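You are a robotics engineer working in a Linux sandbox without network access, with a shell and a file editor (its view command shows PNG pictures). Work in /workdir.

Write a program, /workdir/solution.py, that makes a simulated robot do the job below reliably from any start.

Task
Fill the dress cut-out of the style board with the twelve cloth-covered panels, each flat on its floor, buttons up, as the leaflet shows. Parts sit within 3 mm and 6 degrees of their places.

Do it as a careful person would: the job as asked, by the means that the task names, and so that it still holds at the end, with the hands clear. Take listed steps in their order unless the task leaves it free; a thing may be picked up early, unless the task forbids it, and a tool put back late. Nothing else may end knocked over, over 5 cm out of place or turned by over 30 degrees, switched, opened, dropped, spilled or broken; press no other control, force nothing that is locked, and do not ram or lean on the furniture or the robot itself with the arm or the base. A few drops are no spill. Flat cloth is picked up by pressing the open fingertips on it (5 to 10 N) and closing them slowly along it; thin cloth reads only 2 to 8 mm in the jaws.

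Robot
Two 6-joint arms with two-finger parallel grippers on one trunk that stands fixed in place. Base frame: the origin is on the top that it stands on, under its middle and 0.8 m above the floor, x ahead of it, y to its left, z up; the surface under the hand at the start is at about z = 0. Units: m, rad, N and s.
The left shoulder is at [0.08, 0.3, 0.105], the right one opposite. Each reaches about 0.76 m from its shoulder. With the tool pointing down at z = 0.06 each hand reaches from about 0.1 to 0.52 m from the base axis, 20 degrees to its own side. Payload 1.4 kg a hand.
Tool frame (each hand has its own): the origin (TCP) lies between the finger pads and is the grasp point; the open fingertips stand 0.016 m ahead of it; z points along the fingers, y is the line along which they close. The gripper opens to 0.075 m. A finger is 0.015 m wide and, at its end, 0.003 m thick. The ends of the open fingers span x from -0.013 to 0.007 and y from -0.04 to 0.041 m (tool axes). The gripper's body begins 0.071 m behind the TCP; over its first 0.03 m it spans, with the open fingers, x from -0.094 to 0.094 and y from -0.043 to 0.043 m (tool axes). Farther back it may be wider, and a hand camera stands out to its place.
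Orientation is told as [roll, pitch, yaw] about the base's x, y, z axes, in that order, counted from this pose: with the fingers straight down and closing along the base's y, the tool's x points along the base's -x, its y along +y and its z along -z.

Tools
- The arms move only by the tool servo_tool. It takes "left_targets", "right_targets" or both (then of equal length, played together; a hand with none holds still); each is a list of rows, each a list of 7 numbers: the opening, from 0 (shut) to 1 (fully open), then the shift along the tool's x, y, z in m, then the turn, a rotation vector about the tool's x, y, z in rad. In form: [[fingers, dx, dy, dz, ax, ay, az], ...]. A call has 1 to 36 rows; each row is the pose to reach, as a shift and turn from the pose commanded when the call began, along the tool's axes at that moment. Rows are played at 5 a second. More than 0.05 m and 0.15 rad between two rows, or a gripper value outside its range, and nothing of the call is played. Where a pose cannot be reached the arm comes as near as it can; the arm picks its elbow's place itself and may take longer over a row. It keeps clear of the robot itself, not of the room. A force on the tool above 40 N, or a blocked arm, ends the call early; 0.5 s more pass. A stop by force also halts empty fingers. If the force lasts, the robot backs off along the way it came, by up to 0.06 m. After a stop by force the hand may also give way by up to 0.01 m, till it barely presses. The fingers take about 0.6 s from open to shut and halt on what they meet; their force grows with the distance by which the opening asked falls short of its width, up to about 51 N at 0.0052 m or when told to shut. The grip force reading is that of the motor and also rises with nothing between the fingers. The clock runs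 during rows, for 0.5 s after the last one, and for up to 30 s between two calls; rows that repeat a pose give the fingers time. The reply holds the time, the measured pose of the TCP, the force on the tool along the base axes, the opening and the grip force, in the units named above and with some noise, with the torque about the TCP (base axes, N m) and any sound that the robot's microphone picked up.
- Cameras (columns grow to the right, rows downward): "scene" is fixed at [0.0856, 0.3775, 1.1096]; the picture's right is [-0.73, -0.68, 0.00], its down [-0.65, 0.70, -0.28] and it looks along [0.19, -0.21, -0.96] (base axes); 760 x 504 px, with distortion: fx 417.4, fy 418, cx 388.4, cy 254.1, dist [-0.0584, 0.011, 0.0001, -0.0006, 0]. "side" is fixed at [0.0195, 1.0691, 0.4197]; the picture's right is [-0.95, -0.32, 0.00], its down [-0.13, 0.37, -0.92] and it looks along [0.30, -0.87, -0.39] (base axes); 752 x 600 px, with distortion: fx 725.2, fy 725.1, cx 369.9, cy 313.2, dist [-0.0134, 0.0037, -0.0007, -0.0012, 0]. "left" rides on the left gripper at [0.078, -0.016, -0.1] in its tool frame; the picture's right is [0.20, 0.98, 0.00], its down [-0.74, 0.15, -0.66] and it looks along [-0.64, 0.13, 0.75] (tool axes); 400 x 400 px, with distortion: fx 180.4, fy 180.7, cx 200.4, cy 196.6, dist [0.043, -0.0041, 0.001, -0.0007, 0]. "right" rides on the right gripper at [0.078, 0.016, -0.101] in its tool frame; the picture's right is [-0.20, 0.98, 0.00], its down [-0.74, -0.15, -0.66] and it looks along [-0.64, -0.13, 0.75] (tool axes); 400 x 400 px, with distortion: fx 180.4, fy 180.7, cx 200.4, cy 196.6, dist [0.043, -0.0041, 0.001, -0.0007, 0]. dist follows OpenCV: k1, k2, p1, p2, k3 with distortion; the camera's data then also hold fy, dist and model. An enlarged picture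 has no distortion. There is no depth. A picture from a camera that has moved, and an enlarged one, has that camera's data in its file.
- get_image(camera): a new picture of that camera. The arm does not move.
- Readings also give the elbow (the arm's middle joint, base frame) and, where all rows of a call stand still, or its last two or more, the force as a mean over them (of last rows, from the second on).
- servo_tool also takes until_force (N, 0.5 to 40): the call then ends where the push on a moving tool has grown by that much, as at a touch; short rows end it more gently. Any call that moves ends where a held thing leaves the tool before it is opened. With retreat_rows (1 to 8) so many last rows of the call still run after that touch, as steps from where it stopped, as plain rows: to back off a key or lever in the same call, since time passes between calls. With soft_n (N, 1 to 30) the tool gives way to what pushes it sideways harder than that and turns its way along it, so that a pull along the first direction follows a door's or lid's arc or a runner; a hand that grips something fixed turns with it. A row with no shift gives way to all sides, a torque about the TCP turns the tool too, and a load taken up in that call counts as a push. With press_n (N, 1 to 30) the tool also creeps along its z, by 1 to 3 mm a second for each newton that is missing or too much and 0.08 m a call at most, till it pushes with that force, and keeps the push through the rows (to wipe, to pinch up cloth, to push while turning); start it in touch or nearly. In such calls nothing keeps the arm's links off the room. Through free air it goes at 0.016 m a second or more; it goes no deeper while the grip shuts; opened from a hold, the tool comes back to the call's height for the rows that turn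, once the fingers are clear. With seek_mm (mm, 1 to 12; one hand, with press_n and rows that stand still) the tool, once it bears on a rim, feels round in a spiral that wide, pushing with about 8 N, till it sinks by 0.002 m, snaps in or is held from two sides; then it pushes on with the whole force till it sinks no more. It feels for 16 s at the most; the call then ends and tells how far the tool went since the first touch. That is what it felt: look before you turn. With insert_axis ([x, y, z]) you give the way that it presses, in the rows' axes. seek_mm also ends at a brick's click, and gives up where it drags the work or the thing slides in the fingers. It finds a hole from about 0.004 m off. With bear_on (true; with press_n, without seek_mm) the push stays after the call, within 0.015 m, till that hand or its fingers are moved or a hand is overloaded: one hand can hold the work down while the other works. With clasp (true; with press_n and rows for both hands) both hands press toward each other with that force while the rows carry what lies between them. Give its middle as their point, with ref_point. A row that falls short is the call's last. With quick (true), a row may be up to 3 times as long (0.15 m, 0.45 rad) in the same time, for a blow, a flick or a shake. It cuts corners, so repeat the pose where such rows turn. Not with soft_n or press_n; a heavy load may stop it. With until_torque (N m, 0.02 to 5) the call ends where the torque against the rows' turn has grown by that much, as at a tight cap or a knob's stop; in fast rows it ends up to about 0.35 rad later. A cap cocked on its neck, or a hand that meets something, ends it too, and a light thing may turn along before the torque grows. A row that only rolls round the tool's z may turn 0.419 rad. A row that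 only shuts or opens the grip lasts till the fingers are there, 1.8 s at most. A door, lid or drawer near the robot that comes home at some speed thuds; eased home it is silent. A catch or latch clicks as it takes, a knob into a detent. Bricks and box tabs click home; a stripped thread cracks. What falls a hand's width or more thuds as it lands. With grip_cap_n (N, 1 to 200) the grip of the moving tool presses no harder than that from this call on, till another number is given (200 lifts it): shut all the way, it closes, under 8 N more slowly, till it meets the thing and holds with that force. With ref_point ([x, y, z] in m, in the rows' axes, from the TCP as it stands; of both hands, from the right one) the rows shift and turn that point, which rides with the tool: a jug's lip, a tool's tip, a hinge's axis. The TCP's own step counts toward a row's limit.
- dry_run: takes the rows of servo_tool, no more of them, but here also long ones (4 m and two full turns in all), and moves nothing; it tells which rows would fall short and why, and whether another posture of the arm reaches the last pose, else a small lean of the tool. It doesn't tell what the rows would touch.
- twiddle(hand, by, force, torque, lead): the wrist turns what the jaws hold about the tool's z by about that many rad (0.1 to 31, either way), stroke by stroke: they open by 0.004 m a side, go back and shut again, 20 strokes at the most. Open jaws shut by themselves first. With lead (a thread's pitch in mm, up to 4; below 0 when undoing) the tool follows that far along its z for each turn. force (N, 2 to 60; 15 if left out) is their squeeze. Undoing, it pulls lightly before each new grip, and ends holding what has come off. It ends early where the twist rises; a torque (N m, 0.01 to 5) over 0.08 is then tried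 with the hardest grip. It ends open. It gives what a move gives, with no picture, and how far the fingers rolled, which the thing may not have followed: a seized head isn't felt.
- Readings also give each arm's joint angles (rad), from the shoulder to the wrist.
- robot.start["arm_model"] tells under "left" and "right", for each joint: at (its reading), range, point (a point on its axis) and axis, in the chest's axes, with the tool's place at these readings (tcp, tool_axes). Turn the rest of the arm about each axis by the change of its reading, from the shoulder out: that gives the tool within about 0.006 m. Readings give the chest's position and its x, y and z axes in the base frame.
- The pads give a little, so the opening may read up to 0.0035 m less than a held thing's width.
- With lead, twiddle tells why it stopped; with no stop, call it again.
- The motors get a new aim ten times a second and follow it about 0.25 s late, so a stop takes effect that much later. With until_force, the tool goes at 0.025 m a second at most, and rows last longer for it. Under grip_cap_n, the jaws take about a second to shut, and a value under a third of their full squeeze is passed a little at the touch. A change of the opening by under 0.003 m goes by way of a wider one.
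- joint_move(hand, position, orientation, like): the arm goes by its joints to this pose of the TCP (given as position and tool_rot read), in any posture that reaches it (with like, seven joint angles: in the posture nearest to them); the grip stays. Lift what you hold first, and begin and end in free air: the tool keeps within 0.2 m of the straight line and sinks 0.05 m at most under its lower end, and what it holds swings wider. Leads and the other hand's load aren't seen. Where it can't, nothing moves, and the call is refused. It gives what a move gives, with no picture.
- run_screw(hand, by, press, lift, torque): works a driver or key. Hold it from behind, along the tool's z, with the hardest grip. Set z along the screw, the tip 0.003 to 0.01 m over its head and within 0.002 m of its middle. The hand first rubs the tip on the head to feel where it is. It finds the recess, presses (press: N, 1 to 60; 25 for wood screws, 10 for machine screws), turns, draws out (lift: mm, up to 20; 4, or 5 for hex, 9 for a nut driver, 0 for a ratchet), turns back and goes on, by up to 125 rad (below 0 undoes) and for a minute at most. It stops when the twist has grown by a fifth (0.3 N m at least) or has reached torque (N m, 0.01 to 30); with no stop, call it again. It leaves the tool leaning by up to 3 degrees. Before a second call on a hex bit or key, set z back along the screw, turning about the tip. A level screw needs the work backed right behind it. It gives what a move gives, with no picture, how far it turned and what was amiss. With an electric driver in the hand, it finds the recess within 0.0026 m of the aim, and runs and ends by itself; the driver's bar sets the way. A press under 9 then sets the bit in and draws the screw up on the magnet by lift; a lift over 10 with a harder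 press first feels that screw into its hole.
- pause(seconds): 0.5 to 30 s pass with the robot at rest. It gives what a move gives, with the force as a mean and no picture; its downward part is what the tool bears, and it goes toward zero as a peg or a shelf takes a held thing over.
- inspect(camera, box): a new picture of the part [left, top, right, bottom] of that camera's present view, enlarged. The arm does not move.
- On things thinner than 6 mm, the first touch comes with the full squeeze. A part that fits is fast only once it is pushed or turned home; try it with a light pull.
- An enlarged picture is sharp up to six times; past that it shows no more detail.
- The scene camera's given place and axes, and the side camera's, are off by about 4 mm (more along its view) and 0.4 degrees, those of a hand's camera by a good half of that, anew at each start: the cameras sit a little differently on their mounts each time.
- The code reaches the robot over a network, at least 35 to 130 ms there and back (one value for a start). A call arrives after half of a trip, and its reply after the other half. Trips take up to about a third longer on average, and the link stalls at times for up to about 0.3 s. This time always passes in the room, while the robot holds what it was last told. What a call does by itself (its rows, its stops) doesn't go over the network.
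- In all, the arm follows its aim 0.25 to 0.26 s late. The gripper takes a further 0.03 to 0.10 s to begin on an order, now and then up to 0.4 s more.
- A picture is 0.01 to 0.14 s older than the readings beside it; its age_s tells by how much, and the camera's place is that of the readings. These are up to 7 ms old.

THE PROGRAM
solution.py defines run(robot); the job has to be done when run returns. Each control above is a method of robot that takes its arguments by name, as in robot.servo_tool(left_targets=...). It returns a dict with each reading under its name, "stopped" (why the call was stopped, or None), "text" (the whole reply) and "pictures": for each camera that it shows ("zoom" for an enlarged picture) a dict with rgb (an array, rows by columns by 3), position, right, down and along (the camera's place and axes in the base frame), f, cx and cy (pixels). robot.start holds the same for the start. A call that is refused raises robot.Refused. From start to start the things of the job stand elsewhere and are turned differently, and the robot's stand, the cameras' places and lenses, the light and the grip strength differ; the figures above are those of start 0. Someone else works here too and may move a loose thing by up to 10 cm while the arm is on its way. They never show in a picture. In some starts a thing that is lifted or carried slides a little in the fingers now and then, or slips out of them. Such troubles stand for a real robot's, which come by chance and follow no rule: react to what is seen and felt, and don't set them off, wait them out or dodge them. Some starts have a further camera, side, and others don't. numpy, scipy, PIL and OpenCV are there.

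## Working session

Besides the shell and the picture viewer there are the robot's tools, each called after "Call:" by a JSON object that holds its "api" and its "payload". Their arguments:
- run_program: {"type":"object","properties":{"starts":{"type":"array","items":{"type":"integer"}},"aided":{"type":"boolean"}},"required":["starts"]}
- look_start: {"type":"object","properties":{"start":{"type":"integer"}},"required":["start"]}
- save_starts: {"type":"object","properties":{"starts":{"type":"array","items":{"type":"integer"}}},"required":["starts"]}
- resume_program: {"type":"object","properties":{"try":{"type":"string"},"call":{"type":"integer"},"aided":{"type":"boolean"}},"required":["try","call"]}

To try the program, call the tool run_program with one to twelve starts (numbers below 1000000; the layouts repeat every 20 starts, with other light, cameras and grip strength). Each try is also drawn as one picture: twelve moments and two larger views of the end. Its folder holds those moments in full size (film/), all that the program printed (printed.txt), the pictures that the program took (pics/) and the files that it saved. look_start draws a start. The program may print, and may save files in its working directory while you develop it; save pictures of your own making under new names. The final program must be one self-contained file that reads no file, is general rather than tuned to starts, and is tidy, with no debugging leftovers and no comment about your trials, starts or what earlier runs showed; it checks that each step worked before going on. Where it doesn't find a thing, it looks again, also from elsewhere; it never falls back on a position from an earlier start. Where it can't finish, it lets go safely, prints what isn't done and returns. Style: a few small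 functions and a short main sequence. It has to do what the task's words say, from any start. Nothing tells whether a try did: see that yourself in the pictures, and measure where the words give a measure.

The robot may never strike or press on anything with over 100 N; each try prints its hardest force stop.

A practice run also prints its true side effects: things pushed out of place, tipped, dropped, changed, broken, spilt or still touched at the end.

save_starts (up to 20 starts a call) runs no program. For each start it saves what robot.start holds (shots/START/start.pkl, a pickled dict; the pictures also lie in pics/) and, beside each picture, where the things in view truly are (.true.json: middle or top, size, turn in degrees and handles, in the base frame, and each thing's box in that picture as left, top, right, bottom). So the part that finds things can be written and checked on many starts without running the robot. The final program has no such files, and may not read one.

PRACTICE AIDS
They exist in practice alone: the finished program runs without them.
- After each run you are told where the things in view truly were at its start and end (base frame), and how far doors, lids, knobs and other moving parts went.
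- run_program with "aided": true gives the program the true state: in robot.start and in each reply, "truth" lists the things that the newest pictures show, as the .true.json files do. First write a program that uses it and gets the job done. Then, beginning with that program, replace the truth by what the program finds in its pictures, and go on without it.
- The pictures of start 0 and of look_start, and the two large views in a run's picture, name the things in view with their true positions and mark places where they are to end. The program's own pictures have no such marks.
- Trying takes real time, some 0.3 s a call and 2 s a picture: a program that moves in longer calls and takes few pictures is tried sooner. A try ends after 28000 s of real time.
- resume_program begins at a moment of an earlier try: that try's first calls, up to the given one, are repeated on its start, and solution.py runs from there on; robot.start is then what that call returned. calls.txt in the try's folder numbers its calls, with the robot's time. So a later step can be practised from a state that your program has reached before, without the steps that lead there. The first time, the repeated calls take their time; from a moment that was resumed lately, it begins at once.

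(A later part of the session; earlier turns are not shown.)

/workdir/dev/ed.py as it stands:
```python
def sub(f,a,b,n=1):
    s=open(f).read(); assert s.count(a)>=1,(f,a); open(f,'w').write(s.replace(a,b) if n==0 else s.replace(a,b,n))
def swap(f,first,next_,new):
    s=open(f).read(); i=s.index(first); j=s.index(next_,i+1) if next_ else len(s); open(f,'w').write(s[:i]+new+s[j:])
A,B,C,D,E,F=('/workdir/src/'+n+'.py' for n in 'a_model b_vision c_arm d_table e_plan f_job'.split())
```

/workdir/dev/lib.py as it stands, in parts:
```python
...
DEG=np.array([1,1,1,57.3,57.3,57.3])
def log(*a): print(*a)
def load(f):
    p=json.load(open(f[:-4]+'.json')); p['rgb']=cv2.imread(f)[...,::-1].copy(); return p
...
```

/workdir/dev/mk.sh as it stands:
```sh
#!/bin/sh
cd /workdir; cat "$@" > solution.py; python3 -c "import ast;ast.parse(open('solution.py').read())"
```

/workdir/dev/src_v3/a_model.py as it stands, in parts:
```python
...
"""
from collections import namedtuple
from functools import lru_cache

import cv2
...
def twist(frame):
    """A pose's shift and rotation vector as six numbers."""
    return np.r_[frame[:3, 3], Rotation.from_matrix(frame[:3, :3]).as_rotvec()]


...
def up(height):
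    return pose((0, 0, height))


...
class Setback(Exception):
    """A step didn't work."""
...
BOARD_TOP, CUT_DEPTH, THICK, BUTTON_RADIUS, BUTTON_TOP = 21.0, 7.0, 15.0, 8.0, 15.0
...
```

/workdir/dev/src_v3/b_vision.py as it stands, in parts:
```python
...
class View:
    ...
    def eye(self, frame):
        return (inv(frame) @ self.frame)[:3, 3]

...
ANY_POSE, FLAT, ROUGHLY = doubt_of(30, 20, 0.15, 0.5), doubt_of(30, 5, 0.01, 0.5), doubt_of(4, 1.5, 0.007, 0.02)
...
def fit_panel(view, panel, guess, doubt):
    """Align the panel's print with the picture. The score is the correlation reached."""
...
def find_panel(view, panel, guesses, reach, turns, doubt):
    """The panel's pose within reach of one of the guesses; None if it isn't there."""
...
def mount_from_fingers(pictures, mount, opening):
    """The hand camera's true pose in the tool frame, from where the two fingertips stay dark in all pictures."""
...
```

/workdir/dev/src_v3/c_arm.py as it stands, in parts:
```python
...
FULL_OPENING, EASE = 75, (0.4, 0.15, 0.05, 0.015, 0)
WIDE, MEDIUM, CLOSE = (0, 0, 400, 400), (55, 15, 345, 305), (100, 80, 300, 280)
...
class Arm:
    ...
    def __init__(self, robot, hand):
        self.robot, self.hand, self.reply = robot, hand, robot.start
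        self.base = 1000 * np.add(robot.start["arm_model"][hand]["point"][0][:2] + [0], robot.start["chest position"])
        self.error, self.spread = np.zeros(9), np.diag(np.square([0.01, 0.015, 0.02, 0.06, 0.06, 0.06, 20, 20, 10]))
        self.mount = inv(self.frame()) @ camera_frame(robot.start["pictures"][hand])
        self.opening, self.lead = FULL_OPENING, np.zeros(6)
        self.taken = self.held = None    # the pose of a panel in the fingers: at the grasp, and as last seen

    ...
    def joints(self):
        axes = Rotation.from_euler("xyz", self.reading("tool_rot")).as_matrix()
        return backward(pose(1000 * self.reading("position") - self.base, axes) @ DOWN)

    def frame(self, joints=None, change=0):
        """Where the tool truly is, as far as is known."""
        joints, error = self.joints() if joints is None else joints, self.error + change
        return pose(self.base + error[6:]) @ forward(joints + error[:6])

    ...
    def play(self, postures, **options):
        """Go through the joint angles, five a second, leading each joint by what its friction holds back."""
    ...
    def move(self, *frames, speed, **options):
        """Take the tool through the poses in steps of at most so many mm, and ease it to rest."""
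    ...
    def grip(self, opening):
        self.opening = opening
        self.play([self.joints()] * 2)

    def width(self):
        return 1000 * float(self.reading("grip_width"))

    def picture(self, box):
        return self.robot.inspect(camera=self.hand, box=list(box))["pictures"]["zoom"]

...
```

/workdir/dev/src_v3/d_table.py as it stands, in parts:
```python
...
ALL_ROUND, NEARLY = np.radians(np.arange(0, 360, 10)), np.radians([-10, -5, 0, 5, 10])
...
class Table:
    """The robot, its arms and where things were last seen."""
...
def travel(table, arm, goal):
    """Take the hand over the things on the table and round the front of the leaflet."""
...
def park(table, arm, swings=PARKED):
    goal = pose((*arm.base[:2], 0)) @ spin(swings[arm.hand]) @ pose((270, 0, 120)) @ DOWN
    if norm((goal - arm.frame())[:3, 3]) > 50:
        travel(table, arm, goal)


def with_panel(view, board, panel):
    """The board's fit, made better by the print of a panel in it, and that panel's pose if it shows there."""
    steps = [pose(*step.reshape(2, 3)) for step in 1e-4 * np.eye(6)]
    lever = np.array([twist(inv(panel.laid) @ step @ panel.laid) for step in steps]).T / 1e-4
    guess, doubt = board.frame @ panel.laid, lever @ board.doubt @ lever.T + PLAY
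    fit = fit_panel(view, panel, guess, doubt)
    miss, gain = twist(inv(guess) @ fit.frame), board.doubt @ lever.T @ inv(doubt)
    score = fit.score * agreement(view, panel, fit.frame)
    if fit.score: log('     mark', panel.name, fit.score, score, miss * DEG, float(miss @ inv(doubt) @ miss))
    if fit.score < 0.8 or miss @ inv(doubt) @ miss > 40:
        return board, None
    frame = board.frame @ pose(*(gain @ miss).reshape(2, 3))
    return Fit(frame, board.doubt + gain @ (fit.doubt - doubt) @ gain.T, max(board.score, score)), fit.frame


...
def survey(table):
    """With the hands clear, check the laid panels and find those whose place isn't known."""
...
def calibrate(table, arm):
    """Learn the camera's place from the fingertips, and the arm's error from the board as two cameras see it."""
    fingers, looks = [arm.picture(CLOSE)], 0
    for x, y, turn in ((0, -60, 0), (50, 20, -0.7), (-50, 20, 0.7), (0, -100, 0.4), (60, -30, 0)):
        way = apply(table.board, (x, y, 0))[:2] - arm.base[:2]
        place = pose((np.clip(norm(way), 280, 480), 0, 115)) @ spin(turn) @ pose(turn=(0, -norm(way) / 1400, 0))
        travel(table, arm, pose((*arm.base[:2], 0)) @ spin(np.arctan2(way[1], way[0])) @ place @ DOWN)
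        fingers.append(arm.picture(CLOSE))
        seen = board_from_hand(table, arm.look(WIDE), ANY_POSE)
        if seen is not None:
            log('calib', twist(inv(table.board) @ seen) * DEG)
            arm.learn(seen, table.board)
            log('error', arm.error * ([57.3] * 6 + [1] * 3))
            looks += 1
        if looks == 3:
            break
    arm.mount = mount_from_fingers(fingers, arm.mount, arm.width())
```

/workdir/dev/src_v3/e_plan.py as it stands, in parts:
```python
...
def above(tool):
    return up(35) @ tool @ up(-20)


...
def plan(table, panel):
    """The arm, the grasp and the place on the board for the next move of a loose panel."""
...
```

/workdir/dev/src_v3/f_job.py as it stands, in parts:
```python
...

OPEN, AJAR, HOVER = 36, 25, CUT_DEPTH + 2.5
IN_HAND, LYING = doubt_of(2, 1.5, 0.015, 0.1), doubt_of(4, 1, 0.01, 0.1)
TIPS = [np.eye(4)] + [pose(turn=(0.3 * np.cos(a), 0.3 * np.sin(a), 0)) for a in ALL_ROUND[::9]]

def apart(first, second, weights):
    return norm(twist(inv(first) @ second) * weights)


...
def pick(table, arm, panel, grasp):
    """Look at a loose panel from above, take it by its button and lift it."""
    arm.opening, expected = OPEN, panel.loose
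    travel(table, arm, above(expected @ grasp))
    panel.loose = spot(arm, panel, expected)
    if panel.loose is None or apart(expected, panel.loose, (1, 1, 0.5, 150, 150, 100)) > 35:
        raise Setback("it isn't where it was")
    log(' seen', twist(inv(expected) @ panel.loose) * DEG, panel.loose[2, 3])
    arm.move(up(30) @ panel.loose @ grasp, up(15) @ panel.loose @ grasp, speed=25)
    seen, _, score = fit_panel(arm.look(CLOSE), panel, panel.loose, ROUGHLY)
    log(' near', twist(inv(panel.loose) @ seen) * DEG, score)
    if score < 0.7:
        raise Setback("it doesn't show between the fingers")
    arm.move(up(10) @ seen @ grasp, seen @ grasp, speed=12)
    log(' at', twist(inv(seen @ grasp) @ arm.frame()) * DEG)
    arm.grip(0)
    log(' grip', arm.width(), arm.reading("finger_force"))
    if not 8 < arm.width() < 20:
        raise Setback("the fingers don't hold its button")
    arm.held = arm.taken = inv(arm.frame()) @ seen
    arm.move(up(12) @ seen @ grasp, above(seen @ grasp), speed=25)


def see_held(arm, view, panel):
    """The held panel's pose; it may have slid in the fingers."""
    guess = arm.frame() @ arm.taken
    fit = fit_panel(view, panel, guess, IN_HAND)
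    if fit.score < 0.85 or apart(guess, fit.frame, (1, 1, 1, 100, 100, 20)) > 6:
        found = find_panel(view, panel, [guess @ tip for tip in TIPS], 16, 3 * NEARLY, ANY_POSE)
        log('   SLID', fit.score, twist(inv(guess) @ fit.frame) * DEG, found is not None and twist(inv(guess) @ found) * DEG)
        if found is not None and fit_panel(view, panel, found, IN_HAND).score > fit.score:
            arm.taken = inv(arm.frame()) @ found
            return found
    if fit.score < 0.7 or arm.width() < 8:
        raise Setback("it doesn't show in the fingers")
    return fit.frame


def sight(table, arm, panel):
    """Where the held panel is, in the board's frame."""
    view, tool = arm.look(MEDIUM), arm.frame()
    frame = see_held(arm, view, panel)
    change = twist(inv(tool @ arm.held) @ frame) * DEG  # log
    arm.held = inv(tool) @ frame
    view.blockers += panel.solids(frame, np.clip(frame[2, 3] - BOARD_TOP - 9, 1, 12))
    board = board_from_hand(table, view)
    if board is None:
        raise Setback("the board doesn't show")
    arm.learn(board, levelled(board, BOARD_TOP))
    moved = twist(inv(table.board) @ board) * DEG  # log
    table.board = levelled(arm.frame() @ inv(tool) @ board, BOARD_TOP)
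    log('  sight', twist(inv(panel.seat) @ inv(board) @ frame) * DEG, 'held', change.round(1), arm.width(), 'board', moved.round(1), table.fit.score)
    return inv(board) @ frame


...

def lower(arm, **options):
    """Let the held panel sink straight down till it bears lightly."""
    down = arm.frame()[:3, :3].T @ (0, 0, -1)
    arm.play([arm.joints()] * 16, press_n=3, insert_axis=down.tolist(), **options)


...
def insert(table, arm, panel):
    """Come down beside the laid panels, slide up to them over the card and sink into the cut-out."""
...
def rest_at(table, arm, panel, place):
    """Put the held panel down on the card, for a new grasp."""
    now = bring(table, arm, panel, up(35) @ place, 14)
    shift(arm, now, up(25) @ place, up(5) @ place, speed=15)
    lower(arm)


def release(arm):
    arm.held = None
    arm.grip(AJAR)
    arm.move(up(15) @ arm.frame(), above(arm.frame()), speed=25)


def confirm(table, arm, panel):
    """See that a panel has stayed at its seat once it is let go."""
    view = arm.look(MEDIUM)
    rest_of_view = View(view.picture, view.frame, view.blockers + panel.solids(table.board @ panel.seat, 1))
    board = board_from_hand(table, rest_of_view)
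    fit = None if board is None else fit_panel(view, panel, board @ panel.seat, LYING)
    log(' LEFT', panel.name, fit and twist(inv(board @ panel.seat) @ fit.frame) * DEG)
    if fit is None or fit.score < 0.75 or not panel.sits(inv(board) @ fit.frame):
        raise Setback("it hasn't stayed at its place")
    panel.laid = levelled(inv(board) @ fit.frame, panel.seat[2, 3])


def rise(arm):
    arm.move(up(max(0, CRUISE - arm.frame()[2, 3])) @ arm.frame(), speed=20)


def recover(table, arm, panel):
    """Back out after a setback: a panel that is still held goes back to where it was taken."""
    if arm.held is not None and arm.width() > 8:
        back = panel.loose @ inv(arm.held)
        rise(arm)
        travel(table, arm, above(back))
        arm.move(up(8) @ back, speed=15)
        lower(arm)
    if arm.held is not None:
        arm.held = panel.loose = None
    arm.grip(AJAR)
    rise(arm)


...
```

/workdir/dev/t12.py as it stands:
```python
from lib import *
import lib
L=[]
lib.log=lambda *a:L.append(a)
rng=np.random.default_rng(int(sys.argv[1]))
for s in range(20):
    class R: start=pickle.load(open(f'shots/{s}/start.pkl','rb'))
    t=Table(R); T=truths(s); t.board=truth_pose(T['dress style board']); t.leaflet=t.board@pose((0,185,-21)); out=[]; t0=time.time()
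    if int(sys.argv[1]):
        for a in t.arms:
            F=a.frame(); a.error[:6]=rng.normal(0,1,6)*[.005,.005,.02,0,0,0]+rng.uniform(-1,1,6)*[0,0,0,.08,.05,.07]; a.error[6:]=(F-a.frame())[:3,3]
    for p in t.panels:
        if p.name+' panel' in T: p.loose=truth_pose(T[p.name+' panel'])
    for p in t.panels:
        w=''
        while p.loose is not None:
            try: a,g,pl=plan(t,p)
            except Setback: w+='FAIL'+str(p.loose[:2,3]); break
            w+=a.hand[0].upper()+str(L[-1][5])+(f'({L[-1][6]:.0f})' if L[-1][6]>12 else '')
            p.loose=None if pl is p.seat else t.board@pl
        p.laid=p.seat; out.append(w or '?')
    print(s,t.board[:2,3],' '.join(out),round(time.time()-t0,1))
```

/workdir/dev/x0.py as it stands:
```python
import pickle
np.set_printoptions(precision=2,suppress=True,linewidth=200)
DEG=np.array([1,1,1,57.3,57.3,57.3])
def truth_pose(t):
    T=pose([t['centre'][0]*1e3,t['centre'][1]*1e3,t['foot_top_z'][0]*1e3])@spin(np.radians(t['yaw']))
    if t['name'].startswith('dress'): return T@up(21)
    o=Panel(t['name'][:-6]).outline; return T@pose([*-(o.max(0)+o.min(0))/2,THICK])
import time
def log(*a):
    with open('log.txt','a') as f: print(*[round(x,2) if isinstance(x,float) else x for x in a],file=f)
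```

```bash
cd /workdir/dev; cat > /tmp/e.py <<'EOF'
from ed import *
sub(A,"from collections import namedtuple\n","from collections import namedtuple\nfrom contextlib import suppress\n")
sub(F,"OPEN, AJAR, HOVER = 36, 25, CUT_DEPTH + 2.5\n","OPEN, AJAR, HOVER = 36, 25, CUT_DEPTH + 2.5\nEDGE_ON = 45    # a hand's camera can't make out a print from less than this height over it\n")
sub(F,"""    arm.move(up(30) @ panel.loose @ grasp, up(15) @ panel.loose @ grasp, speed=25)
""","""    near = up(max(15, EDGE_ON + 5 - (grasp @ arm.mount)[2, 3]))
    arm.move(up(30) @ panel.loose @ grasp, near @ panel.loose @ grasp, speed=25)
""")
swap(F,"def see_held","def sight",'''def see_held(arm, view, panel):
    """The held panel's pose; it may have slid in the fingers."""
    if not arm.holds_button():
        raise Setback("it has slipped out of the fingers")
    guess = arm.frame() @ arm.taken
    if view.eye(guess)[2] < EDGE_ON:
        return guess
    fit = fit_panel(view, panel, guess, IN_HAND)
    if fit.score < 0.85 or apart(guess, fit.frame, (1, 1, 1, 100, 100, 20)) > 6:
        found = find_panel(view, panel, [guess @ tip for tip in TIPS], 16, 3 * NEARLY, ANY_POSE)
        log('   SLID', fit.score, twist(inv(guess) @ fit.frame) * DEG, found is not None and twist(inv(guess) @ found) * DEG)
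        if found is not None and fit_panel(view, panel, found, IN_HAND).score > fit.score:
            arm.taken = inv(arm.frame()) @ found
            return found
    if fit.score < 0.7:
        raise Setback("it doesn't show in the fingers")
    return fit.frame


''')
sub(F,"    if not 8 < arm.width() < 20:\n","    if not arm.holds_button():\n")
sub(C,"    def picture(self, box):","    def holds_button(self):\n        return 8 < self.width() < 20\n\n    def picture(self, box):")
swap(F,"def recover",None,'''def put_back(table, arm, panel):
    back = panel.loose @ inv(arm.held)
    rise(arm)
    travel(table, arm, above(back))
    arm.move(up(8) @ back, speed=15)


def recover(table, arm, panel):
    """Back out after a setback: a panel that is still held is set down, if it can be where it was taken."""
    if arm.held is not None:
        with suppress(Setback):
            if arm.holds_button():
                put_back(table, arm, panel)
        with suppress(Setback):
            if arm.holds_button():
                lower(arm, 36)
        arm.held = panel.loose = None
    with suppress(Setback):
        arm.grip(AJAR)
        rise(arm)


def move_on(table, panel):
    """Take a loose panel to its seat, or to a rest on the way there."""
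    if panel.loose is None:
        survey(table)
    if panel.loose is None:
        raise Setback("it can't be found")
    for arm in reversed(table.arms):
        if not arm.calibrated:
            calibrate(table, arm)
    arm, grasp, place = plan(table, panel)
    make_way(table, arm)
    pick(table, arm, panel, grasp)
    travel(table, arm, above(table.board @ place @ grasp))
    if place is panel.seat:
        insert(table, arm, panel)
        release(arm, panel, None)
        confirm(table, arm, panel)
    else:
        rest_at(table, arm, panel, place)
        release(arm, panel, table.board @ place)


def next_panel(table):
    return next((panel for panel in table.panels if panel.laid is None and panel.attempts < 8), None)


def run(robot):
    table = Table(robot)
    setbacks = 0  # log
    while panel := next_panel(table):
        panel.attempts += 1
        try:
            move_on(table, panel)
        except Setback as setback:
            print(f"{panel.name}: {setback}")
            log('SETBACK', panel.name, setback)
            for arm in table.arms:
                recover(table, arm, panel)
            setbacks += 1  # log
            if setbacks > 6: break  # log
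        if not next_panel(table):
            with suppress(Setback):
                survey(table)
    missing = [panel.name for panel in table.panels if panel.laid is None]
    print("Not in place: " + ", ".join(missing) if missing else "All twelve panels sit in the cut-out.")
''')
swap(F,"def release","def confirm",'''def release(arm, panel, loose):
    arm.held, panel.loose = None, loose
    arm.grip(AJAR)
    arm.move(up(15) @ arm.frame(), above(arm.frame()), speed=25)


''')
sub(F,"def lower(arm, **options):","def lower(arm, rows=16):")
sub(F,"arm.play([arm.joints()] * 16, press_n=3, insert_axis=down.tolist(), **options)","arm.play([arm.joints()] * rows, press_n=3, insert_axis=down.tolist())")
sub(C,"        self.opening, self.lead = FULL_OPENING, np.zeros(6)\n","        self.opening, self.lead, self.calibrated = FULL_OPENING, np.zeros(6), False\n")
sub(D,"def with_panel(",'''def make_way(table, arm):
    for other in table.arms:
        if other is not arm:
            park(table, other)


def with_panel(''')
sub(D,"    fingers, looks = [arm.picture(CLOSE)], 0\n","    make_way(table, arm)\n    arm.grip(FULL_OPENING)\n    fingers, looks = [arm.picture(CLOSE)], 0\n")
sub(D,"    arm.mount = mount_from_fingers(fingers, arm.mount, arm.width())\n","    arm.mount, arm.calibrated = mount_from_fingers(fingers, arm.mount, arm.width()), True\n")
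EOF
python3 - < /tmp/e.py; cd ..; sed -i 's/t=Table(R);/Table.board_guess=lambda s:np.eye(4); t=Table(R);/' dev/t12.py; python3 dev/t12.py 0; python3 -c "
import pickle;d=pickle.load(open('shots/0/start.pkl','rb'));print(d['arm_model']['left']['range'])"
```

```text
0 [332. 210.] L16 L8 R16L8 L8 L8 R16L0 L8 L8 L8 L8 L8 L0 3.2
1 [332. 160.] L22 L8 L22 L8 L8 R16L0 L8 L16 L8 R22 L8 L8 2.9
2 [382. 110.] R16L16 L16 R8L16 L22 L39L8 R8L8 L0 R22 L8 R16 L8 R8 3.7
3 [332. 210.] L16 L0 R16L8 L16 L8 R34L8 L8 L8 L0 L16 L8 L0 3.2
4 [332. 110.] L28 L8 R8L8 L16 L8 R8L8 L8 R22 L8 L16 L8 R8 3.3
5 [332. 210.] L16 L8 R16L0 L16 L8 R16L8 L0 L8 L8 L8 L8 L0 3.2
6 [382. 160.] L28 L16 R16L8 L16 L8 R16L8 L8 L16 L8 L16 L8 L8 3.3
7 [382. 210.] L22 L8 L22 L22L16 L0 R28L8 L0 L8 L8 R22L8 L16 L8 3.4
8 [382. 110.] R16L16 L16 R8L16 L22 L39L8 R16L8 L0 R22 L0 R16 L8 R8 3.7
9 [382. 210.] R22L8 L8 L16 L16 L52L8 R22L8 L0 L8 L8 L22 L16 L8 3.4
10 [382. 260.] L16 L8 R28L8 L16 L8 R44L8 L22 L8 L8 L0 L28L0 L0 3.4
11 [382. 160.] R16L8 L16 L28 L39(12)L16 L8 R16L8 L0 L16 L8 L16 L8 L8 3.5
12 [332. 210.] L16 L8 R39L8 L8 L8 R16L0 L8 L8 L8 L8 L8 L0 3.2
13 [326. 212.] L16 L0 L16 L8 L8 R16L0 L0 L8 L8 L8 L0 L0 3.0
14 [382. 210.] L-8 L-8 L22 L16 L8 R22L8 L8 L8 L8 R22L0 L16 L8 3.1
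15 [332. 210.] L16 L8 L16 L8 L8 R16L0 L0 L8 L8 R16L0 L8 L0 3.1
16 [332. 210.] R16L8 L8 L8 L0 L8 R16L0 L0 L-8 L8 L8 L8 L0 3.2
17 [382. 160.] R16L8 L16 L28 L48L16 L8 R16L8 L8 L16 L8 L16 L8 L8 3.5
18 [332.  60.] R28 L16 R8L8 L16 L0 R16 L0 R16 L8 R8 L8 R8 2.9
19 [382. 110.] R16L16 L16 R16L16 L22 L8 R28 L0 R16L8 L8 R16 L8 R8 3.4
[[-2.58309, 3.01942], [-1.53589, 2.05949], [0.0, 0.0], [0.03491, 3.05433], [-1.53589, 1.53589], [0.03491, 3.10669], [-2.05949, 2.05949]]
```

```bash
cd /workdir; dev/mk.sh src/*.py dev/x0.py; python3 -m pyflakes solution.py 2>&1 | head
```

```text
python3.13: No module named pyflakes
```

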